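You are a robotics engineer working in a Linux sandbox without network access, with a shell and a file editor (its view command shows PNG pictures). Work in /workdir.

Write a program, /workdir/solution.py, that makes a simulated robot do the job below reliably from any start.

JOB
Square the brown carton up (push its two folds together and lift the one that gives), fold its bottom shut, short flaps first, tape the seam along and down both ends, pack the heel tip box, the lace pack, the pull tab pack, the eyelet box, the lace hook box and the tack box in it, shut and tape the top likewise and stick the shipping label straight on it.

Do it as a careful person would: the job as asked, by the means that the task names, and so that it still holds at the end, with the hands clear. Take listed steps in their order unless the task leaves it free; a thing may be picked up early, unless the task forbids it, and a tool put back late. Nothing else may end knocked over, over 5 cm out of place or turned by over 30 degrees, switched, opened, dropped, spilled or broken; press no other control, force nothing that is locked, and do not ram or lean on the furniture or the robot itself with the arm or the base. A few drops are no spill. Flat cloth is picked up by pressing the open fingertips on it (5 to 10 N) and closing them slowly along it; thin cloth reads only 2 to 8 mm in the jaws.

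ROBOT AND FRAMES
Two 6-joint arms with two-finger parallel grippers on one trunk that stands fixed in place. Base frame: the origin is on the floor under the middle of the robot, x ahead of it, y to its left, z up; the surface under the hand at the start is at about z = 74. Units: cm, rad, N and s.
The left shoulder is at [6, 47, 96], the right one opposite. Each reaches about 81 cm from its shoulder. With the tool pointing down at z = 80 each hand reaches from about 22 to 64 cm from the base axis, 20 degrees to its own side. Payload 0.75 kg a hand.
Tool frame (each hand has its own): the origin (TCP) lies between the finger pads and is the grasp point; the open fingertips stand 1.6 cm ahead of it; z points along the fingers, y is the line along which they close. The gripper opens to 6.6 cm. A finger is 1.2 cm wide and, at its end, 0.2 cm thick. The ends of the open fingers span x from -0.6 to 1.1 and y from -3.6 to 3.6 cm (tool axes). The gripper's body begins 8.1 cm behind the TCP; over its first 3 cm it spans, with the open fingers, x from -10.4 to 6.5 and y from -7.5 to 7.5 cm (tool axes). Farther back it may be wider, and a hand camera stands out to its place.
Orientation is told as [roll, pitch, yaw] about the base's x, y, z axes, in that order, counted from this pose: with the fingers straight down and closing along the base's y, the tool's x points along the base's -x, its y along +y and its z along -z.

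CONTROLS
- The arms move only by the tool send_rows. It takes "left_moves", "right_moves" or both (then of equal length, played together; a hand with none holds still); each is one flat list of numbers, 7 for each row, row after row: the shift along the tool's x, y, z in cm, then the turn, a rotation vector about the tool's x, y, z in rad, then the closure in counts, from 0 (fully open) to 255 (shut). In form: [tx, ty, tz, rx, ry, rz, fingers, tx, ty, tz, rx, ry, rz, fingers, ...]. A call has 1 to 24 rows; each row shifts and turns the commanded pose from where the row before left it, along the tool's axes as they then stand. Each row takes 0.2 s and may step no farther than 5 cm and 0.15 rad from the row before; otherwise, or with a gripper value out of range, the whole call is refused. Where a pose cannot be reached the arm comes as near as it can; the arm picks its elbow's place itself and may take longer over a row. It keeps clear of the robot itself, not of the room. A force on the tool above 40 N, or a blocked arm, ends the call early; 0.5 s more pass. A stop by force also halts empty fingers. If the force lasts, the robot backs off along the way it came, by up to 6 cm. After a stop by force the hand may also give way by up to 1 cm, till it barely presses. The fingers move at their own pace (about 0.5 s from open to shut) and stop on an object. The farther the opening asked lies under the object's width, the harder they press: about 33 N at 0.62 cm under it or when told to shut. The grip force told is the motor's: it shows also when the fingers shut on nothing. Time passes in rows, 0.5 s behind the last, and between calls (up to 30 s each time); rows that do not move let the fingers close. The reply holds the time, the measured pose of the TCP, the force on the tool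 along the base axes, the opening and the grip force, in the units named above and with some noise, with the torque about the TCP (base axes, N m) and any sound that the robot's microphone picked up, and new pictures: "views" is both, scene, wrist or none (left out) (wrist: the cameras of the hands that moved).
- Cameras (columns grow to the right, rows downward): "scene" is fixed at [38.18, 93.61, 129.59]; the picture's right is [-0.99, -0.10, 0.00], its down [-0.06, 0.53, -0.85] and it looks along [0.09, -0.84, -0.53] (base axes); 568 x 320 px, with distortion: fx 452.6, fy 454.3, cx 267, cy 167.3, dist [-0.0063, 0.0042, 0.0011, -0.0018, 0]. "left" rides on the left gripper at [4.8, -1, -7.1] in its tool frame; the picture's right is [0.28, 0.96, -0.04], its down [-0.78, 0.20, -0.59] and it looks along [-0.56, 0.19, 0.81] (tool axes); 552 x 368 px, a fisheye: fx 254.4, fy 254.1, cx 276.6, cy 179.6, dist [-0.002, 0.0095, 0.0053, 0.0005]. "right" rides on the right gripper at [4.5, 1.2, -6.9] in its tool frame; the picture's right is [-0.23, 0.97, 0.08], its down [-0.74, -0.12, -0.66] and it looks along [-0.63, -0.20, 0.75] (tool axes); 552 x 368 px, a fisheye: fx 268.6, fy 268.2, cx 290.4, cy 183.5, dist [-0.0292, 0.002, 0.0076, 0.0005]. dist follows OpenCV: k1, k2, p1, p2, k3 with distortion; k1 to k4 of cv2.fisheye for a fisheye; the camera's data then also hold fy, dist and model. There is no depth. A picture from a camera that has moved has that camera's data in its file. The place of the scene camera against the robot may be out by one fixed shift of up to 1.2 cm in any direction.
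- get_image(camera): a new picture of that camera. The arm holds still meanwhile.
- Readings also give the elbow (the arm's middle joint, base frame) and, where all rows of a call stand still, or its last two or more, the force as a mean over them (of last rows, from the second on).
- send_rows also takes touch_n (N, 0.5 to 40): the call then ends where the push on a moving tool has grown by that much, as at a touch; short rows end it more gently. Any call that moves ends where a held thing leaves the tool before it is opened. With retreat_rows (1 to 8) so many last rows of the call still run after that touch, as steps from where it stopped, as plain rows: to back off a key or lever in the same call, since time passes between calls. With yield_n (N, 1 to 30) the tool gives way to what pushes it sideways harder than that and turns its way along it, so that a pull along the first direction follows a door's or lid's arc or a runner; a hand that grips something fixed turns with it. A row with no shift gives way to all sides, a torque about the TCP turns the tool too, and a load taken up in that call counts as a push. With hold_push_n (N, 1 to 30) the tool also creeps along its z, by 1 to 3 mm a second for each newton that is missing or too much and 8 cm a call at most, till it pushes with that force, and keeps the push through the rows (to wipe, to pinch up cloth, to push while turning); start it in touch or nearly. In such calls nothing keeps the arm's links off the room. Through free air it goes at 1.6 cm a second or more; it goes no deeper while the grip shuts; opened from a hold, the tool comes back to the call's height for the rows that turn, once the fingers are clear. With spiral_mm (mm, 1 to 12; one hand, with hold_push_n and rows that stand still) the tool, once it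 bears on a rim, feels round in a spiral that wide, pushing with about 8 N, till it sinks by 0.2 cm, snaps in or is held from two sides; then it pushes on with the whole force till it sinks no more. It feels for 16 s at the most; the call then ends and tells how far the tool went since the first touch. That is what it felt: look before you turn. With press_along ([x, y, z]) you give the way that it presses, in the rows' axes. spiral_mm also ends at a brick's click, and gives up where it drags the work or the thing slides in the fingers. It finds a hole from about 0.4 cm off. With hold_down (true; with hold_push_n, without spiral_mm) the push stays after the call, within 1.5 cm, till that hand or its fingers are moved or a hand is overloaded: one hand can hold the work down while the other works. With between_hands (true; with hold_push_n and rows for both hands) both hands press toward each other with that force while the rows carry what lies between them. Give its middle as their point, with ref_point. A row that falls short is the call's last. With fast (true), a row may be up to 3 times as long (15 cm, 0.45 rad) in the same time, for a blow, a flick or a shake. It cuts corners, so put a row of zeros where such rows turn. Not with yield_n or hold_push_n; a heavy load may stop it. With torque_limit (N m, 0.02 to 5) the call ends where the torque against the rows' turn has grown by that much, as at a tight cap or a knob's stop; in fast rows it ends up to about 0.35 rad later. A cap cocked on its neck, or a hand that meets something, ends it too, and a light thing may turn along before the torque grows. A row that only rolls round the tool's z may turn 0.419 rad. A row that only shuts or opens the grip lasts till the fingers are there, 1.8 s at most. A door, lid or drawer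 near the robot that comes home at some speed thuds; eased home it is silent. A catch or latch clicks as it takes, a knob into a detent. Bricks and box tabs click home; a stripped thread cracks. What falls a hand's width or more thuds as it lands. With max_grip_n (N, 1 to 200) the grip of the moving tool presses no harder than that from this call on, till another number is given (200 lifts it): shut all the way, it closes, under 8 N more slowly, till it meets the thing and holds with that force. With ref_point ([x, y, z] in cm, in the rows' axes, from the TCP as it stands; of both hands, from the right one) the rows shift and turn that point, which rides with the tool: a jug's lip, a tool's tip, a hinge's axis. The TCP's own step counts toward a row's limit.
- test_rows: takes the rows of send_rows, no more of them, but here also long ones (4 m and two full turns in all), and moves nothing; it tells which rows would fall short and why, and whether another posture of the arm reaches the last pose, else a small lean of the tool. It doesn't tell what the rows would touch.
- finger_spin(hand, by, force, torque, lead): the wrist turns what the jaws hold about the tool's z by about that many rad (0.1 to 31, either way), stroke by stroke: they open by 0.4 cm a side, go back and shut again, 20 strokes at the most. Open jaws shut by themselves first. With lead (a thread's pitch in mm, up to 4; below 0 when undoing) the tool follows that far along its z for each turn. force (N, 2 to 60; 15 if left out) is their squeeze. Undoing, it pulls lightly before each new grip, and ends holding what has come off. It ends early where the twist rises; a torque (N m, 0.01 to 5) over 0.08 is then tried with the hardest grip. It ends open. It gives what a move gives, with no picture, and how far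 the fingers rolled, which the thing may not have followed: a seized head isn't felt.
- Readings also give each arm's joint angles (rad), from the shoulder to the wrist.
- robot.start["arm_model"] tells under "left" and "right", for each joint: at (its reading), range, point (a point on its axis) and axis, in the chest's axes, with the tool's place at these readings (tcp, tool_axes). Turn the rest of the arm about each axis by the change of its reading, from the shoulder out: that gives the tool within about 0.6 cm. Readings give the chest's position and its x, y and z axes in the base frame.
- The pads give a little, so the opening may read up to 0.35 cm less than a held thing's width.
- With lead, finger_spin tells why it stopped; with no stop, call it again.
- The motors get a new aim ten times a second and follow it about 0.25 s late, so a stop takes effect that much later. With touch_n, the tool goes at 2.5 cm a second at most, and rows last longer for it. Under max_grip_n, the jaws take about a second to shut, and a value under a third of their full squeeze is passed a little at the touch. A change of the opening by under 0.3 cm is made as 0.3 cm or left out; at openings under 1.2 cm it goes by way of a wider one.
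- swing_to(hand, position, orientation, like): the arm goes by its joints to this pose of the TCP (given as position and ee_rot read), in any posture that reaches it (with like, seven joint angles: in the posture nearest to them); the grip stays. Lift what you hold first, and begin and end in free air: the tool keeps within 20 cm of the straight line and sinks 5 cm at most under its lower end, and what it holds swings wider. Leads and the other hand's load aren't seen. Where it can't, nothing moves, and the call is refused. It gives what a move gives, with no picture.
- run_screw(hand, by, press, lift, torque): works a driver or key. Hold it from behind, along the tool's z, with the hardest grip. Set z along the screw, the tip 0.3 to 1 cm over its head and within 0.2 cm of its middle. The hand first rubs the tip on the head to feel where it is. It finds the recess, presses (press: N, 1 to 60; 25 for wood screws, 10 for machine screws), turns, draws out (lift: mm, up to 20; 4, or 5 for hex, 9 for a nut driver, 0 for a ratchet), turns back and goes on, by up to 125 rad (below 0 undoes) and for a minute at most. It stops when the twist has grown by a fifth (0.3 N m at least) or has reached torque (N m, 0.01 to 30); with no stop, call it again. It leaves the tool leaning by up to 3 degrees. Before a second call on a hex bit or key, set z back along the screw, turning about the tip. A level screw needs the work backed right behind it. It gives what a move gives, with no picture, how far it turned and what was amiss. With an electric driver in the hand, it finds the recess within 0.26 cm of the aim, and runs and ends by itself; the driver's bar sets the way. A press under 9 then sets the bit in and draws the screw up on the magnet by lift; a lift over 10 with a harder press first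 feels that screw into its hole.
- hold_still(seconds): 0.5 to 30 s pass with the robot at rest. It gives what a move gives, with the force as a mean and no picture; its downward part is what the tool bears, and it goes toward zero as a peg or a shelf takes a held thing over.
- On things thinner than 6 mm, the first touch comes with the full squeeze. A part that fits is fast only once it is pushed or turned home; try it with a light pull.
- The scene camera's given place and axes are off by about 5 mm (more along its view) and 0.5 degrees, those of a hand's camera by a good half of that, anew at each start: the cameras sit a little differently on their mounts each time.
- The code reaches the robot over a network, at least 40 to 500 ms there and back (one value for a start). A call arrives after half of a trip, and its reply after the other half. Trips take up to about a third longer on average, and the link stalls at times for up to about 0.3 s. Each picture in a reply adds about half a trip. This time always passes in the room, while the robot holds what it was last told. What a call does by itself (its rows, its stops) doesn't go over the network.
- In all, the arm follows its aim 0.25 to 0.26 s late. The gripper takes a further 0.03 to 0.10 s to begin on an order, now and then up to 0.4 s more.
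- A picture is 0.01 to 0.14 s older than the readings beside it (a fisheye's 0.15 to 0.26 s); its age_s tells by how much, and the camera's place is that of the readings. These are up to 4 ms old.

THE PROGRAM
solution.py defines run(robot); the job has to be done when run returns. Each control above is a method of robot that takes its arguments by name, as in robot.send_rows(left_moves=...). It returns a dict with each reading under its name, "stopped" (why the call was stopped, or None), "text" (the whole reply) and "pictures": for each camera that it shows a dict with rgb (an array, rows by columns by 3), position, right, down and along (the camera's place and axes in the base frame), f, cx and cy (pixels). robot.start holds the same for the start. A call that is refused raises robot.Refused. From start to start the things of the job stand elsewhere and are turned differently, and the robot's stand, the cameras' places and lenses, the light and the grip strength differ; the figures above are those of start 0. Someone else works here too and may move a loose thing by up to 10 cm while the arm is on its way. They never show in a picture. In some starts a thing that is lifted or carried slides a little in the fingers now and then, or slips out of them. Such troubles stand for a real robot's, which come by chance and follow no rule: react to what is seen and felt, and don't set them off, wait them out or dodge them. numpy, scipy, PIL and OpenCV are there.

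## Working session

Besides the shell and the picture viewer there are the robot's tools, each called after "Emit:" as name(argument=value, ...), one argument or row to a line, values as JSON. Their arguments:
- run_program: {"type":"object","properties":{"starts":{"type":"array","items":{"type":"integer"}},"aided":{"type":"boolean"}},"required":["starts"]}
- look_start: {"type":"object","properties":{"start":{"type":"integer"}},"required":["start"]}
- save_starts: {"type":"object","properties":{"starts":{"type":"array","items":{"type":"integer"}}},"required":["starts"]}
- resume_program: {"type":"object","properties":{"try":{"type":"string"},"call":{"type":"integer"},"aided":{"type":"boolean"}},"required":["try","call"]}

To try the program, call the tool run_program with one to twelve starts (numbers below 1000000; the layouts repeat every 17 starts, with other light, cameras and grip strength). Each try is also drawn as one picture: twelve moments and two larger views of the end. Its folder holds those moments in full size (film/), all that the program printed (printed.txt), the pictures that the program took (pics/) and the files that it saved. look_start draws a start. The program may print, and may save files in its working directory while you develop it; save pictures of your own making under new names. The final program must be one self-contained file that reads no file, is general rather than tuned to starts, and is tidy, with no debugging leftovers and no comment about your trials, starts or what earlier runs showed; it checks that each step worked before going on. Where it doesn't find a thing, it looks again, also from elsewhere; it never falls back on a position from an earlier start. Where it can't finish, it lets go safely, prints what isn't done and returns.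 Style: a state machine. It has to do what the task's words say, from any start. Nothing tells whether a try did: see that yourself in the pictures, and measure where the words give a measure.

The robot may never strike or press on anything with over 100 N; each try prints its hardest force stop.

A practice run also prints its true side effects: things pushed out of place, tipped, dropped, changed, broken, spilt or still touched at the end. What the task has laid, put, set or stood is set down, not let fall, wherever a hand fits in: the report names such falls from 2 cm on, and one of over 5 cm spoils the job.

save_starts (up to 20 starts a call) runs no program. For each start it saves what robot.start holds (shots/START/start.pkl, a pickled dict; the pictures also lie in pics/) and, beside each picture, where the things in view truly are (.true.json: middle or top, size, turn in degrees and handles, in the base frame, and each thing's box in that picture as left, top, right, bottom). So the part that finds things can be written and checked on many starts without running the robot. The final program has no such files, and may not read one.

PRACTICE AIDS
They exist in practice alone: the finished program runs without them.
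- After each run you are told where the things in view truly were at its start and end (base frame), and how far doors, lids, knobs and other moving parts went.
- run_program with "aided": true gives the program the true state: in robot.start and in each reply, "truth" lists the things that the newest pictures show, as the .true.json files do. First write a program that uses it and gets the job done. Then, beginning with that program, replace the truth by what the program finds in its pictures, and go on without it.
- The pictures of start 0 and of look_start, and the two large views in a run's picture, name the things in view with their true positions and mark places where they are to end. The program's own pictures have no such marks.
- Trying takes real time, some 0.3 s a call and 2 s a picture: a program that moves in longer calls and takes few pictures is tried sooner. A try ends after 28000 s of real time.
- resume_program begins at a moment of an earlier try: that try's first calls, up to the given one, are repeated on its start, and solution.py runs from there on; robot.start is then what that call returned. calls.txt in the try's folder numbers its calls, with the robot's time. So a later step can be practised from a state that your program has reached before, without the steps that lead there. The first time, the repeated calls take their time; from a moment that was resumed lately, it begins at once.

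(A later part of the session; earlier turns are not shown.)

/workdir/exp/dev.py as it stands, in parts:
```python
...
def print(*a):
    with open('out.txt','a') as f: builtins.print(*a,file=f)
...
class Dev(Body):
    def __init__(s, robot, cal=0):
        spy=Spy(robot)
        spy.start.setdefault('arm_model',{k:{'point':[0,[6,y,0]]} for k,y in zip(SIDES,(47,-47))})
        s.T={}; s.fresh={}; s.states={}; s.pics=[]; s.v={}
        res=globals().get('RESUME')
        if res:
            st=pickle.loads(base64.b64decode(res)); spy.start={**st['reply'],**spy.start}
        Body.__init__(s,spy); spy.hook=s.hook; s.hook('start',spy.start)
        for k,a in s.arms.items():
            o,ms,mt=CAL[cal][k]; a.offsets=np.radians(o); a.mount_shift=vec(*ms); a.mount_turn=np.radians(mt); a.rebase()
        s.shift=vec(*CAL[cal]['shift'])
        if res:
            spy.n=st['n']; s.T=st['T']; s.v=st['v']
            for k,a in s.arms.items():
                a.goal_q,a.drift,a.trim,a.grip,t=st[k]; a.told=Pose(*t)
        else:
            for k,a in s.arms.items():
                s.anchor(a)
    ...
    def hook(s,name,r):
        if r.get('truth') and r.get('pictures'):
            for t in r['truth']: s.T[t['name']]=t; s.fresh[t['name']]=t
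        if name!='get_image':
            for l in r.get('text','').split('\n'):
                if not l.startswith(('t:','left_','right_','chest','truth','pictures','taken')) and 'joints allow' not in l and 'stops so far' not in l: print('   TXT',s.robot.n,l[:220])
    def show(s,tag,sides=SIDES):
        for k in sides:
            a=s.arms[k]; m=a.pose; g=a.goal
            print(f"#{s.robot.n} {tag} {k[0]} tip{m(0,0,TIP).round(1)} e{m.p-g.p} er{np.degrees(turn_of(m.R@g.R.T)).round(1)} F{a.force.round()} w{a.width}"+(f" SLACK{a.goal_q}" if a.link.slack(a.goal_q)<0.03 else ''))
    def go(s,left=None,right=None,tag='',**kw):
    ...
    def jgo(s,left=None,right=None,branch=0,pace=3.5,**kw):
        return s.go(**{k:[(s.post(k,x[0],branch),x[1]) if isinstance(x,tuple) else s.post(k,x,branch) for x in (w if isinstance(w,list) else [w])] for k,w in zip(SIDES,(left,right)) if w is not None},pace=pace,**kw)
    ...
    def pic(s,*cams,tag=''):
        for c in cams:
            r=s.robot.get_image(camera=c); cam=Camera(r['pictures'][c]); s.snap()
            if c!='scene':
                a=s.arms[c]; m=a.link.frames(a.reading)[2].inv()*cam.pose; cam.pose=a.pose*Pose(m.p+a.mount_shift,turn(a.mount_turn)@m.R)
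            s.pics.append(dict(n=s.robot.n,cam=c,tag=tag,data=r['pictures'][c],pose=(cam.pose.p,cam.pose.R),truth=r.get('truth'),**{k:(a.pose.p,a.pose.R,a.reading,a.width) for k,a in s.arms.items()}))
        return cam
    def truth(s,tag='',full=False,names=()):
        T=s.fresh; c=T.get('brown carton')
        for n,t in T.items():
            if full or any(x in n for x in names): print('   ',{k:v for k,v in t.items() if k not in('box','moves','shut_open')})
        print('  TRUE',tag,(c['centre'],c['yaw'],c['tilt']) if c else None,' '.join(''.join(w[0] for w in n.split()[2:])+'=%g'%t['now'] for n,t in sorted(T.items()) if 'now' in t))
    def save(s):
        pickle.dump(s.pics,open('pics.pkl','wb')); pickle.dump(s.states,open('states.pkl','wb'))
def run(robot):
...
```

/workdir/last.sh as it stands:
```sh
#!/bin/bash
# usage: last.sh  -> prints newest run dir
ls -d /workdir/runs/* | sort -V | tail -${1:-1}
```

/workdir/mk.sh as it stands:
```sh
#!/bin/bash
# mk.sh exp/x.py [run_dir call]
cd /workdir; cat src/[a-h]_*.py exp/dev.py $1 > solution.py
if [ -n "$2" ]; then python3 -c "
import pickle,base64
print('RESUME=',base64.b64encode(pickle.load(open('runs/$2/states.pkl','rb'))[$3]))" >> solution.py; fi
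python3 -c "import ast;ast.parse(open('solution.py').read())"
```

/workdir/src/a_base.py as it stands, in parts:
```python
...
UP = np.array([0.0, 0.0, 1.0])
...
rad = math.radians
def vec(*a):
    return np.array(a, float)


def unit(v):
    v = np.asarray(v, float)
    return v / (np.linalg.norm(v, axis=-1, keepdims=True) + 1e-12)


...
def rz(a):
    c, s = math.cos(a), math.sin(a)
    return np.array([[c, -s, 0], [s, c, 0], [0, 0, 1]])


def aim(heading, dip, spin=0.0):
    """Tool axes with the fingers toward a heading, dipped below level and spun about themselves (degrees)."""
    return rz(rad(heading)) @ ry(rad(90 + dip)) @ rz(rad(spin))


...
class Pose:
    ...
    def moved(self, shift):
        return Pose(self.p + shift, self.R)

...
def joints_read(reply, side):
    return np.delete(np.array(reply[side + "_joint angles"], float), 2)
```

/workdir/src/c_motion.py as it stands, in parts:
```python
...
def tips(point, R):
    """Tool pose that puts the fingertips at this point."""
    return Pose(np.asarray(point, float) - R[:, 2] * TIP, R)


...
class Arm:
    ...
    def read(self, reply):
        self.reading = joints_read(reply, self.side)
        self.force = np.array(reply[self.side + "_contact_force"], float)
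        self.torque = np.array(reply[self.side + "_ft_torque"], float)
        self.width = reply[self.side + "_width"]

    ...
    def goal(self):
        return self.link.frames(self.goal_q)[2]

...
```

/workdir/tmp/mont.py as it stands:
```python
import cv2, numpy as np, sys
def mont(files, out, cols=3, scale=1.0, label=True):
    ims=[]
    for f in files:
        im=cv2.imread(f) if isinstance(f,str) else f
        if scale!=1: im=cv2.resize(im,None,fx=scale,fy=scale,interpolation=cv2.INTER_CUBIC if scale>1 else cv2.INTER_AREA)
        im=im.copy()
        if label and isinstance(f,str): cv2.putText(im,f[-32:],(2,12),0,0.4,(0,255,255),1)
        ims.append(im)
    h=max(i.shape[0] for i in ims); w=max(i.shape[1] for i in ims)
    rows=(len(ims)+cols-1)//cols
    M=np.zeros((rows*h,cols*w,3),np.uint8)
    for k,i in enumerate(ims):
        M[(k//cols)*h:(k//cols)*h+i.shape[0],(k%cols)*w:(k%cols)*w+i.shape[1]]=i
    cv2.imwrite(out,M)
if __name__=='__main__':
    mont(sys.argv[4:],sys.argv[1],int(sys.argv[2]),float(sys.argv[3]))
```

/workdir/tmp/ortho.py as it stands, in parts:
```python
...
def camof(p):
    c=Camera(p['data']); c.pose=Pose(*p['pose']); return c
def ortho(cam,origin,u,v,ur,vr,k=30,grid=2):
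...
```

```bash
cd /workdir && R=runs/012_start0/pics; python3 tmp/mont.py tmp/m.png 2 1 $R/011_left.png $R/012_right.png $R/021_scene.png $R/030_left.png
```

```text
(no output)
```

View /workdir/tmp/m.png

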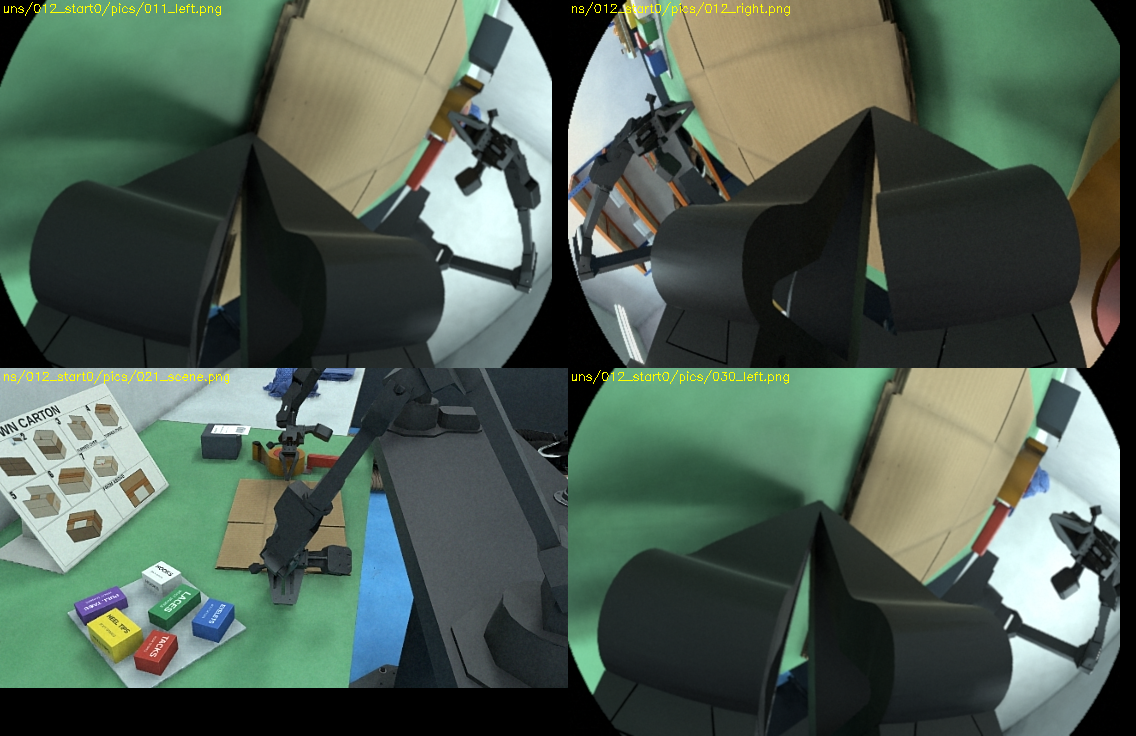

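```bash
cd /workdir && python3 - <<'EOF'
import re
s=open('exp/dev.py').read()
s=s.replace("        if name!='get_image':\n","        if name!='get_image':\n            s.calls.append((name,r.get('stopped'),r.get('t'),{k:(a.told.p,a.told.R,joints_read(r,k),r[k+'_contact_force'],r[k+'_ft_torque'],a.drift,a.goal_q-a.offsets) for k,a in s.arms.items() if k+'_contact_force' in r}))\n")
s=s.replace("s.pics=[]; s.v={}","s.pics=[]; s.v={}; s.calls=[]")
s=s.replace("pickle.dump(s.states,","pickle.dump(s.calls,open('calls.pkl','wb')); pickle.dump(s.states,")
open('exp/dev.py','w').write(s)
EOF
cat > exp/e8.py <<'EOF'
def main(d):
    c=d.T['brown carton']; yaw=c['yaw']; tz=c['foot_top_z'][0]
    C=Pose(vec(c['centre'][0],c['centre'][1],tz)+d.shift,rz(rad(yaw)))   # x to the right fold
    d.v['C']=(C.p,C.R)
    RL=aim(yaw,47,90); R1=aim(yaw+180,65,0)
    d.jgo(left=(tips(C(-13,0,8),RL),255),right=(tips(C(31,0,10),R1),0))
    d.go(left=tips(C(-12.7,0,-0.3),RL),right=tips(C(31,0,0.9),R1),tag='down',pace=1)
    d.go(right=tips(C(29,0,0.9),R1),tag='touch',pace=0.5)
    d.pic('left','right'); d.truth()
    for x in (1.5,2.5,3.5):
        d.go(right=tips(C(29-x,0,0.9),R1),tag='push',pace=0.5); d.show('',['left'])
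        d.pic('left'); d.truth()
    for a in (7,12,20,35,50):
        R=R1; r=np.interp(a,[0,12,40],[13.5,13.5,16.5])
        d.go(right=tips(C(11.5+r*math.cos(rad(a)),0,0.4+r*math.sin(rad(a))),R),tag='lift%d'%a,pace=1)
        d.pic('scene'); d.truth()
    d.pic('left','right'); d.truth()
EOF
./mk.sh exp/e8.py
```

```text
(no output)
```

Emit:
run_program(
  starts=[0],
  aided=true,
)

```text
start 0: the program ran to its end; ended at 23 s after 26 calls; force stops 0; side effects: order carton is still touched; picture: runs/013_start0/film.png
truly, at the start (base frame, cm): brown carton middle [41.6, 9.6, 74.2], turned -88.0 degrees; heel tip box middle [66.9, 41.7, 76.5], turned 143.0 degrees; brown carton inside top [37.1, 9.5, 82.9], turned -88.0 degrees; lace pack middle [59.4, 33.4, 75.9], turned 64.0 degrees; pull tab pack middle [72.6, 34.2, 75.8], turned 44.0 degrees; eyelet box middle [52.0, 36.4, 76.2], turned 74.0 degrees; lace hook box middle [63.9, 26.4, 76.2], turned 145.0 degrees; tack box middle [59.4, 44.3, 76.1], turned 78.0 degrees; shipping label middle [62.0, -42.8, 81.6], turned -89.0 degrees; brown carton back bottom flap middle [32.7, -7.7, 75.2], turned to 0.0 degrees (shut 90.0, open 0.0); brown carton front bottom flap middle [32.2, 9.3, 74.2], turned to 0.0 degrees (shut 90.0, open 0.0); brown carton left bottom flap middle [32.5, 12.8, 74.9], turned to 0.0 degrees (shut 90.0, open 0.0); brown carton back wall middle [42.1, -7.4, 75.2], turned to 178.0 degrees (shut 90.0, open 0.0); brown carton left wall middle [41.5, 13.1, 74.9], turned to 2.0 degrees (shut 90.0, open 0.0); brown carton back top flap middle [51.5, -7.1, 75.2], turned to 0.0 degrees (shut 90.0, open 0.0); brown carton front top flap middle [51.0, 9.9, 74.2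], turned to 0.0 degrees (shut 90.0, open 0.0)
truly, at the end (base frame, cm): brown carton middle [41.9, 10.3, 74.4], turned -89.0 degrees; heel tip box middle [66.9, 41.7, 76.5], turned 143.0 degrees; brown carton inside top [37.4, 10.1, 83.1], turned -89.0 degrees; lace pack middle [59.4, 33.4, 75.9], turned 64.0 degrees; pull tab pack middle [72.6, 34.2, 75.8], turned 44.0 degrees; eyelet box middle [52.0, 36.4, 76.2], turned 74.0 degrees; lace hook box middle [63.9, 26.4, 76.2], turned 145.0 degrees; tack box middle [59.4, 44.3, 76.1], turned 78.0 degrees; shipping label middle [62.0, -42.8, 81.6], turned -89.0 degrees; brown carton left wall middle [41.9, 13.8, 75.1], turned to 2.0 degrees (shut 90.0, open 0.0); brown carton left bottom flap middle [32.9, 13.7, 75.1], turned to 0.0 degrees (shut 90.0, open 0.0); brown carton left top flap middle [50.8, 13.9, 75.1], turned to 0.0 degrees (shut 90.0, open 0.0); brown carton right wall middle [42.2, -10.2, 74.4], turned to 2.0 degrees (shut 90.0, open 0.0); brown carton back wall middle [42.1, -6.7, 75.1], turned to 178.0 degrees (shut 90.0, open 0.0); brown carton front bottom flap middle [32.5, 10.2, 74.4], turned to 0.0 degrees (shut 90.0, open 0.0); brown carton front top flap middle [51.3, 10.4, 74.4], turned to 0.0 degrees (shut 90.0, open 0.0)
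truly, parts that move: brown carton back bottom flap turns from 90 (shut) to 0 (open) degrees: 0 at the start, 0 to 0 on the way, 0 at the end; brown carton front bottom flap turns from 90 (shut) to 0 (open) degrees: 0 at the start, 0 to 0 on the way, 0 at the end; brown carton left bottom flap turns from 90 (shut) to 0 (open) degrees: 0 at the start, 0 to 0 on the way, 0 at the end; brown carton back wall turns from 90 (shut) to 0 (open) degrees: 178 at the start, 178 to 178 on the way, 178 at the end; brown carton left wall turns from 90 (shut) to 0 (open) degrees: 2 at the start, 2 to 2 on the way, 2 at the end; brown carton back top flap turns from 90 (shut) to 0 (open) degrees: 0 at the start, 0 to 0 on the way, 0 at the end; brown carton front top flap turns from 90 (shut) to 0 (open) degrees: 0 at the start, 0 to 0 on the way, 0 at the end; brown carton left top flap turns from 90 (shut) to 0 (open) degrees: 0 at the start, 0 to 0 on the way, 0 at the end
```

```bash
cd /workdir && cat $(./last.sh)/out.txt | cut -c1-330; ls $(./last.sh)/pics | grep png | tr '\n' ' '
```

```text
#5 down l tip[41.8 22.2 74. ] e[-0.07 -0.13  0.18] er[ 0.  -0.1 -0. ] F[-9.  4.  9.] w0.0
#5 down r tip[ 43.2 -21.5  75.1] e[-0.19 -0.1   0.15] er[0.  0.3 0.1] F[-4. -2.  5.] w6.6
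#6 touch r tip[ 43.5 -19.4  75.2] e[ 0.19 -0.03  0.17] er[-0.2 -0.2 -0. ] F[-10.  -7.   6.] w6.6
  TRUE  ([41.6, 9.9, 74.3], -88.0, 0) bbf=0 btf=0 bw=178 lbf=0 ltf=0 lw=2 rtf=-0 rw=2
#9 push r tip[ 43.5 -17.9  75.2] e[ 0.18 -0.08  0.16] er[-0.2 -0.4 -0. ] F[-8. -6.  5.] w6.6
#9  l tip[41.9 22.3 74. ] e[ 0.04 -0.06  0.19] er[ 0.  -0.2  0.3] F[-9.  3.  7.] w0.0
  TRUE  ([41.8, 10.4, 74.6], -89.0, 2) bw=178 lbf=0 ltf=0 lw=2 rbf=-0 rtf=-0 rw=2
#11 push r tip[ 43.6 -16.8  75.2] e[0.31 0.02 0.2 ] er[-0.  -0.5 -0.2] F[-9. -8.  7.] w6.6
#11  l tip[42.  22.3 74. ] e[0.09 0.01 0.19] er[ 0.  -0.2  0.4] F[-7.  4.  9.] w0.0
  TRUE  ([41.8, 10.4, 74.6], -89.0, 2) bw=178 lbf=0 ltf=0 lw=2 rbf=0 rtf=0 rw=2
#13 push r tip[ 43.4 -15.8  75.2] e[0.17 0.02 0.23] er[-0.  -0.5 -0.1] F[-10.  -7.   6.] w6.6
#13  l tip[42.  22.3 74. ] e[0.09 0.01 0.19] er[ 0.  -0.2  0.4] F[-8.  4.  8.] w0.0
  TRUE  ([41.9, 10.5, 74.6], -89.0, 2) bw=178 lbf=0 ltf=0 lw=2 rbf=0 rtf=0 rw=2
#15 lift7 r tip[ 43.3 -15.4  76.2] e[ 0.05 -0.09  0.08] er[-0. -0.  0.] F[-1. -0. -9.] w6.6
  TRUE  ([41.9, 10.3, 74.4], -89.0, 1) btf=0 bw=178 lbf=0 lw=2 rbf=0 rtf=0 rw=2
#17 lift12 r tip[ 43.2 -15.2  77.3] e[ 0.   -0.16 -0.03] er[-0.2 -0.   0. ] F[-2. -0. -8.] w6.6
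  TRUE  ([41.9, 10.3, 74.4], -89.0, 1) btf=0 bw=178 lbf=0 lw=2 rbf=0 rtf=0 rw=2
#19 lift20 r tip[ 43.3 -15.4  79.3] e[ 0.06 -0.04 -0.06] er[-0.1 -0.2  0.1] F[ 5.  4. -9.] w6.6
  TRUE  ([41.9, 10.3, 74.4], -89.0, 1) bw=178 lbf=0 ltf=0 lw=2 rbf=0 rtf=0 rw=2
#21 lift35 r tip[ 43.2 -14.8  83.4] e[ 0.03  0.1  -0.22] er[-0.1  0.   0. ] F[-1.  0. -9.] w6.6
  TRUE  ([41.9, 10.3, 74.4], -89.0, 1) bw=178 lbf=0 ltf=0 lw=2 rbf=0 rtf=0 rw=2
#23 lift50 r tip[ 43.1 -12.4  87. ] e[ 0.02  0.03 -0.15] er[-0.2 -0.1 -0.1] F[-1.  1. -8.] w6.6
  TRUE  ([41.9, 10.3, 74.4], -89.0, 1) bw=178 fbf=0 ftf=0 lbf=0 ltf=0 lw=2 rw=2
  TRUE  ([41.9, 10.3, 74.4], -89.0, 1) bw=178 fbf=0 ftf=0 lbf=0 ltf=0 lw=2 rw=2
000_left.png 000_right.png 000_scene.png 008_left.png 009_right.png 012_left.png 014_left.png 016_left.png 018_scene.png 020_scene.png 022_scene.png 024_scene.png 026_scene.png 027_left.png 028_right.png 
```

```bash
cd /workdir && cat > exp/e8.py <<'EOF'
def main(d):
    tz=d.T['brown carton']['foot_top_z'][0]
    for (dl,sl,gl,zr) in ((60,90,255,0.75),(67,90,255,0.75),(69,0,0,0.75)):
        c=d.T['brown carton']; yaw=c['yaw']
        C=Pose(vec(c['centre'][0],c['centre'][1],tz)+d.shift,rz(rad(yaw)))   # x to the right fold
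        d.v['C']=(C.p,C.R); print('VARIANT',dl,sl,gl,zr)
        RL=aim(yaw,dl,sl); R1=aim(yaw+180,65,0)
        d.jgo(left=(tips(C(-13,0,5),RL),gl),right=(tips(C(30,0,5),R1),0))
        d.go(left=tips(C(-13,0,-0.3),RL),right=tips(C(30,0,zr),R1),tag='down',pace=1)
        for x in (2,3,4):
            d.go(right=tips(C(29-x,0,zr),R1),tag='push',pace=0.5); d.show('',['left'])
        d.pic('left','right'); d.truth()
        for a in (7,12,20,35,50):
            R=R1; r=np.interp(a,[0,12,40],[13.5,13.5,16.5])
            d.go(right=tips(C(11.5+r*math.cos(rad(a)),0,0.4+r*math.sin(rad(a))),R),tag='lift%d'%a,pace=1)
            d.pic('scene'); d.truth()
            if a==12 and d.T['brown carton left wall']['now']<4: break
        else: return
        d.go(right=[tips(C(25,0,zr),R1),tips(C(30,0,zr),R1)],pace=1)
        d.go(left=d.left.goal.moved(UP*4),right=d.right.goal.moved(UP*4))
        d.pic('scene'); d.truth()
EOF
./mk.sh exp/e8.py
```

```text
(no output)
```

Emit:
run_program(
  starts=[0],
  aided=true,
)

```text
start 0: the program ran to its end; ended at 23 s after 21 calls; force stops 1, the hardest at 40 N; side effects: order carton right is still touched; order carton back is still touched; order carton left is still touched; picture: runs/014_start0/film.png
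truly, at the start (base frame, cm): brown carton middle [41.6, 9.6, 74.2], turned -88.0 degrees; heel tip box middle [66.9, 41.7, 76.5], turned 143.0 degrees; brown carton inside top [37.1, 9.5, 82.9], turned -88.0 degrees; lace pack middle [59.4, 33.4, 75.9], turned 64.0 degrees; pull tab pack middle [72.6, 34.2, 75.8], turned 44.0 degrees; eyelet box middle [52.0, 36.4, 76.2], turned 74.0 degrees; lace hook box middle [63.9, 26.4, 76.2], turned 145.0 degrees; tack box middle [59.4, 44.3, 76.1], turned 78.0 degrees; shipping label middle [62.0, -42.8, 81.6], turned -89.0 degrees; brown carton back bottom flap middle [32.7, -7.7, 75.2], turned to 0.0 degrees (shut 90.0, open 0.0); brown carton front bottom flap middle [32.2, 9.3, 74.2], turned to 0.0 degrees (shut 90.0, open 0.0); brown carton left bottom flap middle [32.5, 12.8, 74.9], turned to 0.0 degrees (shut 90.0, open 0.0); brown carton back wall middle [42.1, -7.4, 75.2], turned to 178.0 degrees (shut 90.0, open 0.0); brown carton left wall middle [41.5, 13.1, 74.9], turned to 2.0 degrees (shut 90.0, open 0.0); brown carton back top flap middle [51.5, -7.1, 75.2], turned to 0.0 degrees (shut 90.0, open 0.0); brown carton front top flap middle [51.0, 9.9, 74.2], turned to 0.0 degrees (shut 90.0, open 0.0)
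truly, at the end (base frame, cm): brown carton middle [43.1, 11.6, 74.7], turned -88.0 degrees; heel tip box middle [66.9, 41.7, 76.5], turned 143.0 degrees; brown carton inside top [38.6, 11.5, 83.4], turned -88.0 degrees; lace pack middle [59.4, 33.4, 75.9], turned 64.0 degrees; pull tab pack middle [72.6, 34.2, 75.8], turned 44.0 degrees; eyelet box middle [52.0, 36.4, 76.2], turned 74.0 degrees; lace hook box middle [63.9, 26.4, 76.2], turned 145.0 degrees; tack box middle [59.4, 44.3, 76.1], turned 78.0 degrees; shipping label middle [62.0, -42.8, 81.6], turned -89.0 degrees; brown carton left wall middle [42.9, 17.7, 80.9], turned to 44.4 degrees (shut 90.0, open 0.0); brown carton right wall middle [43.7, -6.6, 81.0], turned to 44.4 degrees (shut 90.0, open 0.0); brown carton left bottom flap middle [33.9, 17.4, 80.9], turned to 0.0 degrees (shut 90.0, open 0.0); brown carton right bottom flap middle [34.7, -6.8, 80.9], turned to 0.0 degrees (shut 90.0, open 0.0); brown carton back wall middle [43.5, -0.4, 87.2], turned to 135.6 degrees (shut 90.0, open 0.0); brown carton left top flap middle [51.9, 18.0, 81.0], turned to 0.0 degrees (shut 90.0, open 0.0); brown carton right top flap middle [52.7, -6.2, 81.0], turned to 0.1 degrees (shut 90.0, open 0.0)
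truly, parts that move: brown carton back bottom flap turns from 90 (shut) to 0 (open) degrees: 0 at the start, 0 to 0 on the way, 0 at the end; brown carton front bottom flap turns from 90 (shut) to 0 (open) degrees: 0 at the start, 0 to 0 on the way, 0 at the end; brown carton left bottom flap turns from 90 (shut) to 0 (open) degrees: 0 at the start, 0 to 0 on the way, 0 at the end; brown carton back wall turns from 90 (shut) to 0 (open) degrees: 178 at the start, 135.6 to 178 on the way, 135.6 at the end; brown carton left wall turns from 90 (shut) to 0 (open) degrees: 2 at the start, 2 to 44.4 on the way, 44.4 at the end; brown carton back top flap turns from 90 (shut) to 0 (open) degrees: 0 at the start, 0 to 0 on the way, 0 at the end; brown carton front top flap turns from 90 (shut) to 0 (open) degrees: 0 at the start, 0 to 0 on the way, 0 at the end; brown carton left top flap turns from 90 (shut) to 0 (open) degrees: 0 at the start, 0 to 0 on the way, 0 at the end
```

```bash
cd /workdir && cat $(./last.sh)/out.txt | cut -c1-330; ls $(./last.sh)/pics | grep png | tr '\n' ' '
```

```text
VARIANT 60 90 255 0.75
#5 down l tip[42.  22.5 74.1] e[ 0.08 -0.14  0.26] er[-0.1 -0.2 -0.1] F[-12.   6.  11.] w0.0
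#5 down r tip[ 43.4 -20.4  75. ] e[ 0.03 -0.03  0.13] er[ 0.1 -0.3  0.1] F[4. 2. 4.] w6.6
#6 push r tip[ 44.  -18.8  74.7] e[ 0.74 -1.39 -0.12] er[-0.3 -0.3 -0.8] F[-10. -18.  10.] w6.6
#6  l tip[42.1 22.7 74. ] e[0.21 0.07 0.19] er[-0.1 -0.3  0.2] F[-10.   9.  13.] w0.0
#7 push r tip[ 44.6 -18.6  74.7] e[ 1.27 -2.19 -0.09] er[-0.6 -0.7 -1.4] F[-10. -26.  11.] w6.6
#7  l tip[42.3 22.8 74. ] e[0.37 0.24 0.21] er[-0.2 -0.3  0.4] F[-10.  11.  15.] w0.0
   TXT 8 stopped in row 2 (left hand): the force on the tool passed its limit at 40 N (the readings are from after the stop); the commanded pose is now the measured one
#9 push STOP r tip[ 44.7 -18.3  74.4] e[ 0.06 -0.06  0.01] er[ 0.1  0.1 -0.3] F[ 2.  0. -1.] w6.6
#9  l tip[42.4 23.1 74. ] e[0.49 0.49 0.17] er[ 0.1 -0.3  0.7] F[0. 1. 2.] w0.0
  TRUE  ([42.1, 11.0, 74.5], -89.0, 2) btf=0 bw=178 fbf=0 lbf=0 ltf=0 lw=2 rbf=-0 rtf=0 rw=2
#12 lift7 r tip[ 44.1 -17.8  75.1] e[ 0.91 -2.46 -1.07] er[-1.8  0.4 -1. ] F[ -0. -22. -10.] w6.6
  TRUE  ([42.5, 11.5, 74.4], -89.0, 1) bw=176.3 lbf=0 ltf=0 lw=3.7 rbf=0 rtf=0.1 rw=3.7
#14 lift12 r tip[ 44.2 -17.4  76.7] e[ 1.01 -2.32 -0.61] er[-1.5 -0.1 -1.1] F[  1. -19.  -9.] w6.6
  TRUE  ([42.8, 11.6, 74.4], -89.0, 1) bw=170.8 lbf=0 ltf=0 lw=9.2 rbf=0 rtf=0.1 rw=9.2
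#16 lift20 r tip[ 44.  -16.8  79.1] e[ 0.79 -1.47 -0.26] er[-0.8 -0.3 -1.1] F[ 8. -7. -7.] w6.6
  TRUE  ([42.9, 11.7, 74.4], -89.0, 1) bw=162.5 lbf=0 ltf=0 lw=17.5 rbf=0 rtf=0.1 rw=17.5
#18 lift35 r tip[ 43.5 -15.5  83.4] e[ 0.29 -0.51 -0.26] er[-0.7  0.1 -0.5] F[-0. -5. -8.] w6.6
  TRUE  ([43.0, 11.6, 74.9], -89.0, 1) bw=152.2 lbf=0 ltf=0 lw=27.8 rbf=0 rtf=0.1 rw=27.8
#20 lift50 r tip[ 43.3 -12.7  86.9] e[ 0.21 -0.25 -0.21] er[-0.2 -0.1 -0.1] F[-0. -5. -9.] w6.6
  TRUE  ([43.1, 11.6, 74.7], -88.0, 1) bw=135.7 lbf=0 ltf=0 lw=44.3 rbf=0 rtf=0.1 rw=44.3
000_left.png 000_right.png 000_scene.png 012_left.png 013_right.png 015_scene.png 017_scene.png 019_scene.png 021_scene.png 023_scene.png 
```

```bash
cd /workdir && cat runs/014_start0/calls.txt | tail -4; cat > exp/e9.py <<'EOF'
def main(d):
    C=Pose(*d.v['C']); yaw=-88
    d.show('start')
    for a in (65,80,90,100):
        R=aim(yaw+180,np.interp(a,[50,90],[65,35]),0); r=16.8
        RL=aim(yaw,np.interp(a,[50,80],[60,42]),90)
        d.go(left=tips(C(-13,0,0),RL),right=tips(C(10.8+r*math.cos(rad(a)),0,0.4+r*math.sin(rad(a))),R),tag='lift%d'%a,pace=1)
        d.pic('scene'); d.truth()
    d.pic('left','right'); d.truth()
    d.go(right=d.right.goal.moved(C.R@vec(10,0,0)),pace=1,tag='back')
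    d.pic('scene'); d.truth()
    d.go(right=d.right.goal.moved(C.R@vec(3,0,5)),pace=1,tag='back')
    d.pic('scene'); d.truth()
    d.robot.hold_still(seconds=5)
    d.pic('scene'); d.truth()
EOF
./mk.sh exp/e9.py 014_start0 21
```

```text
18 20.7 s send_rows
19 20.8 s get_image
20 22.4 s send_rows
21 22.5 s get_image
```

Emit:
resume_program(
  try="014_start0",
  call=21,
  aided=true,
)

```text
start 0: the program ran to its end; ended at 39 s after 16 calls; force stops 1, the hardest at 40 N; side effects: the hand isn't clear of order carton; picture: runs/015_start0/film.png
truly, at the start (base frame, cm): brown carton middle [41.6, 9.6, 74.2], turned -88.0 degrees; heel tip box middle [66.9, 41.7, 76.5], turned 143.0 degrees; brown carton inside top [37.1, 9.5, 82.9], turned -88.0 degrees; lace pack middle [59.4, 33.4, 75.9], turned 64.0 degrees; pull tab pack middle [72.6, 34.2, 75.8], turned 44.0 degrees; eyelet box middle [52.0, 36.4, 76.2], turned 74.0 degrees; lace hook box middle [63.9, 26.4, 76.2], turned 145.0 degrees; tack box middle [59.4, 44.3, 76.1], turned 78.0 degrees; shipping label middle [62.0, -42.8, 81.6], turned -89.0 degrees; brown carton back bottom flap middle [32.7, -7.7, 75.2], turned to 0.0 degrees (shut 90.0, open 0.0); brown carton front bottom flap middle [32.2, 9.3, 74.2], turned to 0.0 degrees (shut 90.0, open 0.0); brown carton left bottom flap middle [32.5, 12.8, 74.9], turned to 0.0 degrees (shut 90.0, open 0.0); brown carton back wall middle [42.1, -7.4, 75.2], turned to 178.0 degrees (shut 90.0, open 0.0); brown carton left wall middle [41.5, 13.1, 74.9], turned to 2.0 degrees (shut 90.0, open 0.0); brown carton back top flap middle [51.5, -7.1, 75.2], turned to 0.0 degrees (shut 90.0, open 0.0); brown carton front top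 flap middle [51.0, 9.9, 74.2], turned to 0.0 degrees (shut 90.0, open 0.0)
truly, at the end (base frame, cm): brown carton middle [42.8, 11.1, 74.2], turned -88.0 degrees; heel tip box middle [66.9, 41.7, 76.5], turned 143.0 degrees; brown carton inside top [38.4, 10.9, 82.9], turned -88.0 degrees; lace pack middle [59.4, 33.4, 75.9], turned 64.0 degrees; pull tab pack middle [72.6, 34.2, 75.8], turned 44.0 degrees; eyelet box middle [52.0, 36.4, 76.2], turned 74.0 degrees; lace hook box middle [63.9, 26.4, 76.2], turned 145.0 degrees; tack box middle [59.4, 44.3, 76.1], turned 78.0 degrees; shipping label middle [62.0, -42.8, 81.6], turned -89.0 degrees; brown carton left wall middle [42.7, 16.1, 79.2], turned to 33.0 degrees (shut 90.0, open 0.0); brown carton left bottom flap middle [33.7, 15.8, 79.2], turned to 0.0 degrees (shut 90.0, open 0.0); brown carton left top flap middle [51.7, 16.3, 79.2], turned to 0.0 degrees (shut 90.0, open 0.0); brown carton back wall middle [43.3, -3.2, 83.9], turned to 147.0 degrees (shut 90.0, open 0.0); brown carton front bottom flap middle [33.5, 10.8, 74.2], turned to 0.2 degrees (shut 90.0, open 0.0); brown carton front top flap middle [52.2, 11.4, 74.2], turned to 0.2 degrees (shut 90.0, open 0.0); brown carton back bottom flap middle [33.9, -3.4, 83.9], turned to 0.0 degrees (shut 90.0, open 0.0)
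truly, parts that move: brown carton back bottom flap turns from 90 (shut) to 0 (open) degrees: 0 at the start, 0 to 0 on the way, 0 at the end; brown carton front bottom flap turns from 90 (shut) to 0 (open) degrees: 0 at the start, 0 to 0.3 on the way, 0.2 at the end; brown carton left bottom flap turns from 90 (shut) to 0 (open) degrees: 0 at the start, 0 to 0 on the way, 0 at the end; brown carton back wall turns from 90 (shut) to 0 (open) degrees: 178 at the start, 78 to 178 on the way, 147 at the end; brown carton left wall turns from 90 (shut) to 0 (open) degrees: 2 at the start, 2 to 102 on the way, 33 at the end; brown carton back top flap turns from 90 (shut) to 0 (open) degrees: 0 at the start, 0 to 0 on the way, 0 at the end; brown carton front top flap turns from 90 (shut) to 0 (open) degrees: 0 at the start, 0 to 0.2 on the way, 0.2 at the end; brown carton left top flap turns from 90 (shut) to 0 (open) degrees: 0 at the start, 0 to 0 on the way, 0 at the end
```

```bash
cd /workdir && cat $(./last.sh)/out.txt | cut -c1-330; ./last.sh; ls $(./last.sh)/pics | grep png | tr '\n' ' '
```

```text
#21 start l tip[42.7 23.8 74. ] e[0.78 1.14 0.2 ] er[ 0.3 -0.5  1. ] F[1. 9. 4.] w0.0
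#21 start r tip[ 43.3 -12.7  87. ] e[ 0.23 -0.23 -0.17] er[-0.2 -0.1 -0.1] F[-1. -2. -9.] w6.6
#22 lift65 l tip[42.2 23.5 74.5] e[0.34 0.85 0.4 ] er[ 0.3 -0.3  0.6] F[2. 1. 3.] w0.0
#22 lift65 r tip[43.1 -8.6 89.6] e[ 0.16 -0.36 -0.09] er[-0.2  0.1 -0.1] F[-6. -7. -2.] w6.6
  TRUE  ([42.7, 11.3, 74.8], -88.0, 2) bbf=0 bw=115.3 fbf=0.3 lbf=0 ltf=0 lw=64.7 rtf=0.1
#24 lift80 l tip[42.2 23.5 74.5] e[0.31 0.87 0.41] er[ 0.1 -0.3  0.5] F[ 0. -0.  4.] w0.0
#24 lift80 r tip[43.  -4.2 91.1] e[ 0.2  -0.12  0.05] er[-0.1 -0.4  0.1] F[-11. -10.   3.] w6.6
  TRUE  ([42.7, 11.5, 74.7], -88.0, 2) bw=99.2 fbf=0.3 lbf=0 ltf=0 lw=80.8 rbf=0 rtf=0.1
#26 lift90 l tip[42.2 23.5 74.5] e[0.31 0.92 0.36] er[ 0.  -0.3  0.5] F[0. 1. 3.] w0.0
#26 lift90 r tip[42.9 -1.4 91.6] e[ 0.18 -0.18  0.28] er[ 0.1 -0.3 -0. ] F[-10. -11.   4.] w6.6
  TRUE  ([42.6, 11.5, 74.7], -88.0, 2) bbf=0 bw=89.4 fbf=0.3 lbf=0 ltf=0 lw=90.6 rtf=0.1
#28 lift100 l tip[42.3 23.6 74.5] e[0.4  1.02 0.37] er[-0.  -0.3  0.8] F[1. 2. 4.] w0.0
#28 lift100 r tip[43.   1.5 91.4] e[ 0.39 -0.21  0.37] er[ 0.1 -0.3 -0. ] F[-11. -14.   3.] w6.6
  TRUE  ([42.8, 11.1, 74.8], -88.0, 3) bbf=0 bw=78.1 fbf=0.3 lbf=0 ltf=0 lw=101.9 rtf=0.1
  TRUE  ([42.8, 11.1, 74.8], -88.0, 3) bbf=0 btf=0 bw=78 fbf=0.3 lbf=0 ltf=0 lw=102 rbf=0 rtf=0.1 rw=102
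#32 back r tip[43.1 -8.1 90.8] e[ 0.11  0.11 -0.26] er[-0.1 -0.   0.1] F[13.  8. -5.] w6.6
  TRUE  ([42.8, 11.1, 74.2], -88.0, 0) bbf=0 btf=0 bw=140.6 lbf=0 ltf=0 lw=39.4 rbf=0 rw=39.4
#34 back r tip[ 43.1 -11.3  95.8] e[ 0.08 -0.03 -0.2 ] er[-0.1  0.2 -0.1] F[ 5.  4. -7.] w6.6
  TRUE  ([42.8, 11.1, 74.2], -88.0, 0) bbf=0 bw=147 fbf=0.2 ftf=0.2 lbf=0 ltf=0 lw=33 rw=33
  TRUE  ([42.8, 11.1, 74.2], -88.0, 0) bbf=0 bw=147 fbf=0.2 ftf=0.2 lbf=0 ltf=0 lw=33 rw=33
/workdir/runs/015_start0
025_scene.png 027_scene.png 029_scene.png 031_scene.png 033_scene.png 034_left.png 035_right.png 037_scene.png 039_scene.png 042_scene.png 
```

```bash
cd /workdir && cat tmp/ortho.py tmp/lib.py; cat > exp/g1.py <<'EOF'
def look(d,side,target,heading,dip,dist,spin=0):
    R=aim(heading,dip,spin); v=R@unit(vec(-0.3,0,0.95)); cam=vec(*target)-v*dist
    d.jgo(**{side:Pose(cam-R@vec(4.6,0,-7),R)}); d.pic(side)
def main(d):
    look(d,'right',(44,-35,77),20,70,24); d.truth(names=('gun','tape'))
    look(d,'right',(52,-38,77),20,72,17)
    look(d,'right',(34,-34,77),20,72,18)
    look(d,'right',(52,-38,77),20,112,20)
    look(d,'right',(48,-38,77),80,30,22)
    look(d,'right',(50,-36,77),-70,35,22); d.truth(names=('gun','tape'))
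EOF
./mk.sh exp/g1.py
```

```text
from lib import *
def camof(p):
    c=Camera(p['data']); c.pose=Pose(*p['pose']); return c
def ortho(cam,origin,u,v,ur,vr,k=30,grid=2):
    U,V=np.meshgrid(np.arange(ur[0]*k,ur[1]*k)/k,np.arange(vr[1]*k,vr[0]*k,-1)/k)
    px=cam.project(origin+U[...,None]*u+V[...,None]*v).astype(np.float32)
    im=cv2.remap(cam.rgb[...,::-1],px[...,0],px[...,1],cv2.INTER_CUBIC); im=(255*(im/255.)**0.7).astype(np.uint8); o=im.copy()
    for a in range(int(ur[0]),int(ur[1])+1):
        if a%grid==0: x=int((a-ur[0])*k); cv2.line(o,(x,0),(x,9999),(0,255,255),1); cv2.putText(im,str(a),(x+2,12),0,.4,(0,0,255),1);cv2.putText(o,str(a),(x+2,12),0,.4,(0,0,255),1)
    for a in range(int(vr[0]),int(vr[1])+1):
        if a%grid==0: y=int((vr[1]-a)*k); cv2.line(o,(0,y),(9999,y),(0,255,255),1); cv2.putText(im,str(a),(2,y-2),0,.4,(0,0,255),1);cv2.putText(o,str(a),(2,y-2),0,.4,(0,0,255),1)
    return cv2.addWeighted(im,.7,o,.3,0)
import glob,sys,pickle,json,os,time
sys.path.insert(0,'/workdir/tmp')
from mont import mont
for f in sorted(glob.glob('/workdir/src/*.py')): exec(compile(open(f).read(),f,'exec'))
np.set_printoptions(suppress=True,precision=2,linewidth=200)
```

Emit:
run_program(
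  starts=[0],
  aided=true,
)

```text
start 0: the program ran to its end; ended at 21 s after 16 calls; force stops 1, the hardest at 50 N; side effects: none; picture: runs/016_start0/film.png
truly, at the start (base frame, cm): brown carton middle [41.6, 9.6, 74.2], turned -88.0 degrees; heel tip box middle [66.9, 41.7, 76.5], turned 143.0 degrees; brown carton inside top [37.1, 9.5, 82.9], turned -88.0 degrees; lace pack middle [59.4, 33.4, 75.9], turned 64.0 degrees; pull tab pack middle [72.6, 34.2, 75.8], turned 44.0 degrees; eyelet box middle [52.0, 36.4, 76.2], turned 74.0 degrees; lace hook box middle [63.9, 26.4, 76.2], turned 145.0 degrees; tack box middle [59.4, 44.3, 76.1], turned 78.0 degrees; shipping label middle [62.0, -42.8, 81.6], turned -89.0 degrees; brown carton back bottom flap middle [32.7, -7.7, 75.2], turned to 0.0 degrees (shut 90.0, open 0.0); brown carton front bottom flap middle [32.2, 9.3, 74.2], turned to 0.0 degrees (shut 90.0, open 0.0); brown carton left bottom flap middle [32.5, 12.8, 74.9], turned to 0.0 degrees (shut 90.0, open 0.0); brown carton back wall middle [42.1, -7.4, 75.2], turned to 178.0 degrees (shut 90.0, open 0.0); brown carton left wall middle [41.5, 13.1, 74.9], turned to 2.0 degrees (shut 90.0, open 0.0); brown carton back top flap middle [51.5, -7.1, 75.2], turned to 0.0 degrees (shut 90.0, open 0.0); brown carton front top flap middle [51.0, 9.9, 74.2], turned to 0.0 degrees (shut 90.0, open 0.0)
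truly, at the end (base frame, cm): brown carton middle [41.6, 9.6, 74.2], turned -88.0 degrees; heel tip box middle [66.9, 41.7, 76.5], turned 143.0 degrees; brown carton inside top [37.1, 9.5, 82.9], turned -88.0 degrees; lace pack middle [59.4, 33.4, 75.9], turned 64.0 degrees; pull tab pack middle [72.6, 34.2, 75.8], turned 44.0 degrees; eyelet box middle [52.0, 36.4, 76.2], turned 74.0 degrees; lace hook box middle [63.9, 26.4, 76.2], turned 145.0 degrees; tack box middle [59.4, 44.3, 76.1], turned 78.0 degrees; shipping label middle [62.0, -42.8, 81.6], turned -89.0 degrees; red tape gun middle [40.3, -31.7, 76.9], turned 0.0 degrees; label feeder middle [64.6, -42.8, 77.8], turned -89.0 degrees; brown carton right wall middle [42.2, -10.9, 74.5], turned to 2.0 degrees (shut 90.0, open 0.0); brown carton back wall middle [42.1, -7.4, 75.2], turned to 178.0 degrees (shut 90.0, open 0.0); brown carton back bottom flap middle [32.7, -7.7, 75.2], turned to 0.0 degrees (shut 90.0, open 0.0); brown carton back top flap middle [51.5, -7.1, 75.2], turned to 0.0 degrees (shut 90.0, open 0.0); spares board middle [62.6, 35.7, 74.3], turned -132.0 degrees
truly, parts that move: brown carton back bottom flap turns from 90 (shut) to 0 (open) degrees: 0 at the start, 0 to 0 on the way, 0 at the end; brown carton front bottom flap turns from 90 (shut) to 0 (open) degrees: 0 at the start, 0 to 0 on the way, 0 at the end; brown carton left bottom flap turns from 90 (shut) to 0 (open) degrees: 0 at the start, 0 to 0 on the way, 0 at the end; brown carton back wall turns from 90 (shut) to 0 (open) degrees: 178 at the start, 178 to 178 on the way, 178 at the end; brown carton left wall turns from 90 (shut) to 0 (open) degrees: 2 at the start, 2 to 2 on the way, 2 at the end; brown carton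 back top flap turns from 90 (shut) to 0 (open) degrees: 0 at the start, 0 to 0 on the way, 0 at the end; brown carton front top flap turns from 90 (shut) to 0 (open) degrees: 0 at the start, 0 to 0 on the way, 0 at the end; brown carton right bottom flap turns from 90 (shut) to 0 (open) degrees: -0 at the start, -0 to -0 on the way, -0 at the end
```

```bash
cd /workdir && cat $(./last.sh)/out.txt | cut -c1-330; R=$(./last.sh)/pics; python3 tmp/mont.py tmp/m.png 3 1 $(ls $R/*right.png | tail -6)
```

```text
    {'name': 'red tape gun', 'centre': [39.4, -33.4, 76.9], 'size': [30.7, 12.5, 5.8], 'yaw': -7.0, 'tilt': 0, 'foot_top_z': [74.0, 79.8], 'handles': [[29.9, -34.0, 76.9]]}
  TRUE  ([41.6, 9.6, 74.2], -88.0, 0) bbf=0 btf=0 bw=178 rbf=-0 rw=2
   TXT 14 stopped in row 3 (right hand): the force on the tool passed its limit at 50 N (the readings are from after the stop); the commanded pose is now the measured one
#15  STOP r tip[ 40.4 -39.5  78.5] e[-0.01  0.06  0.  ] er[0.2 0.  0. ] F[ 3.  1. -1.] w6.6
    {'name': 'red tape gun', 'centre': [40.3, -31.7, 76.9], 'size': [30.7, 12.5, 5.8], 'yaw': 0.0, 'tilt': 0, 'foot_top_z': [74.0, 79.8], 'handles': [[31.0, -33.4, 76.9]]}
  TRUE  ([41.6, 9.6, 74.2], -88.0, 0) bbf=0 btf=0 bw=178 rw=2
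```

View /workdir/tmp/m.png

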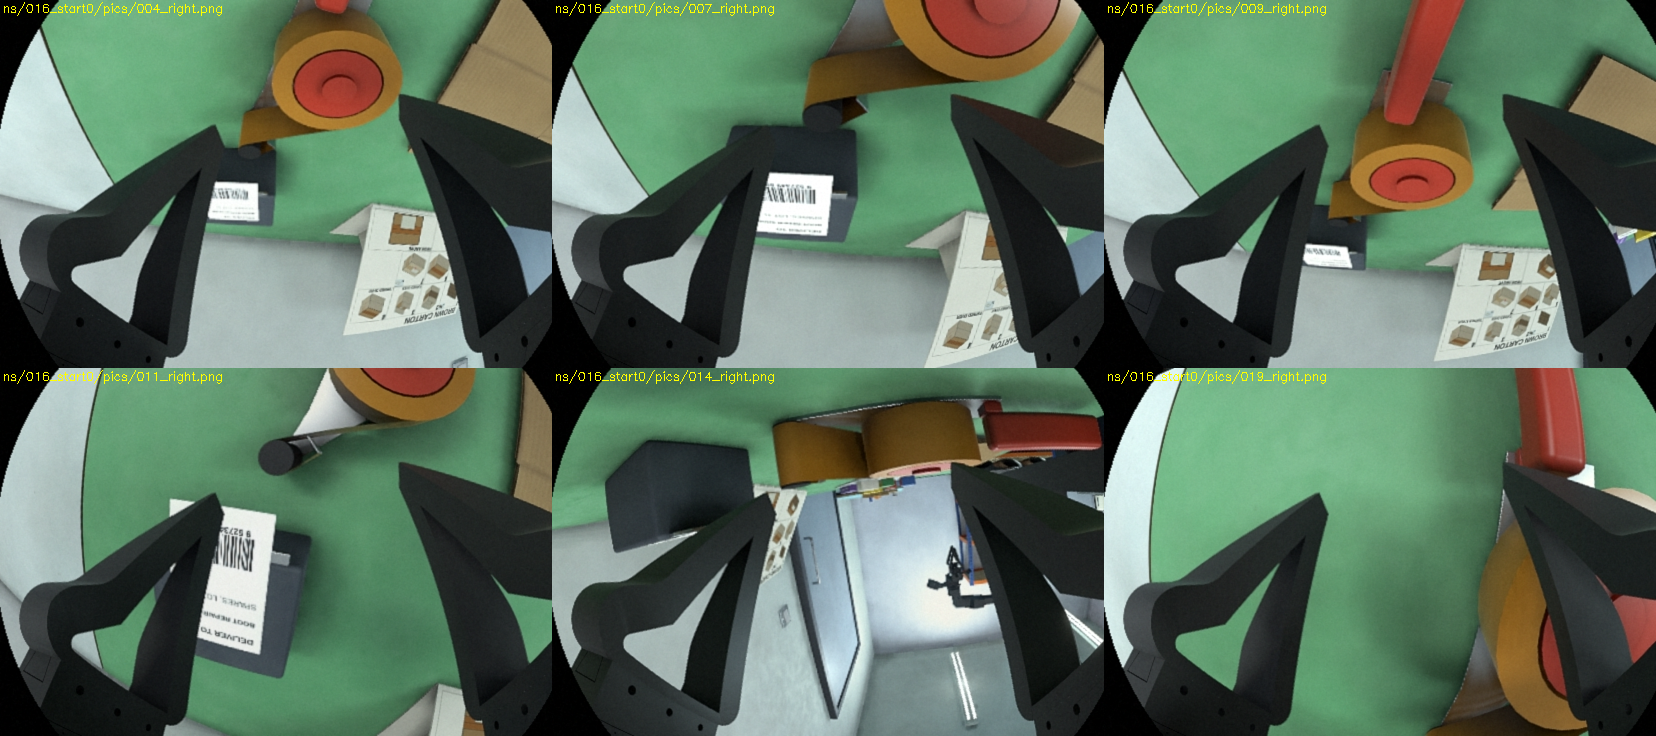

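```bash
cd /workdir/tmp && cat > o1.py <<'EOF'
from ortho import *
P=pickle.load(open('../runs/016_start0/pics.pkl','rb'))
G=Pose((39.4+.74,-33.4,74.1),rz(rad(-7)))
ims=[]
for i,z,ur in ((0,5.4,(-6,17)),(3,5.4,(-6,17)),(2,4.6,(-17,6)),(3,0.3,(-6,17))):
    ims.append(ortho(camof(P[i]),G(0,0,z),G.R[:,0],G.R[:,1],ur,(-8,8),k=32,grid=1))
cv2.imwrite('m.png',np.vstack([np.hstack(ims[:2]),np.hstack(ims[2:])]))
EOF
python3 o1.py
```

```text
(no output)
```

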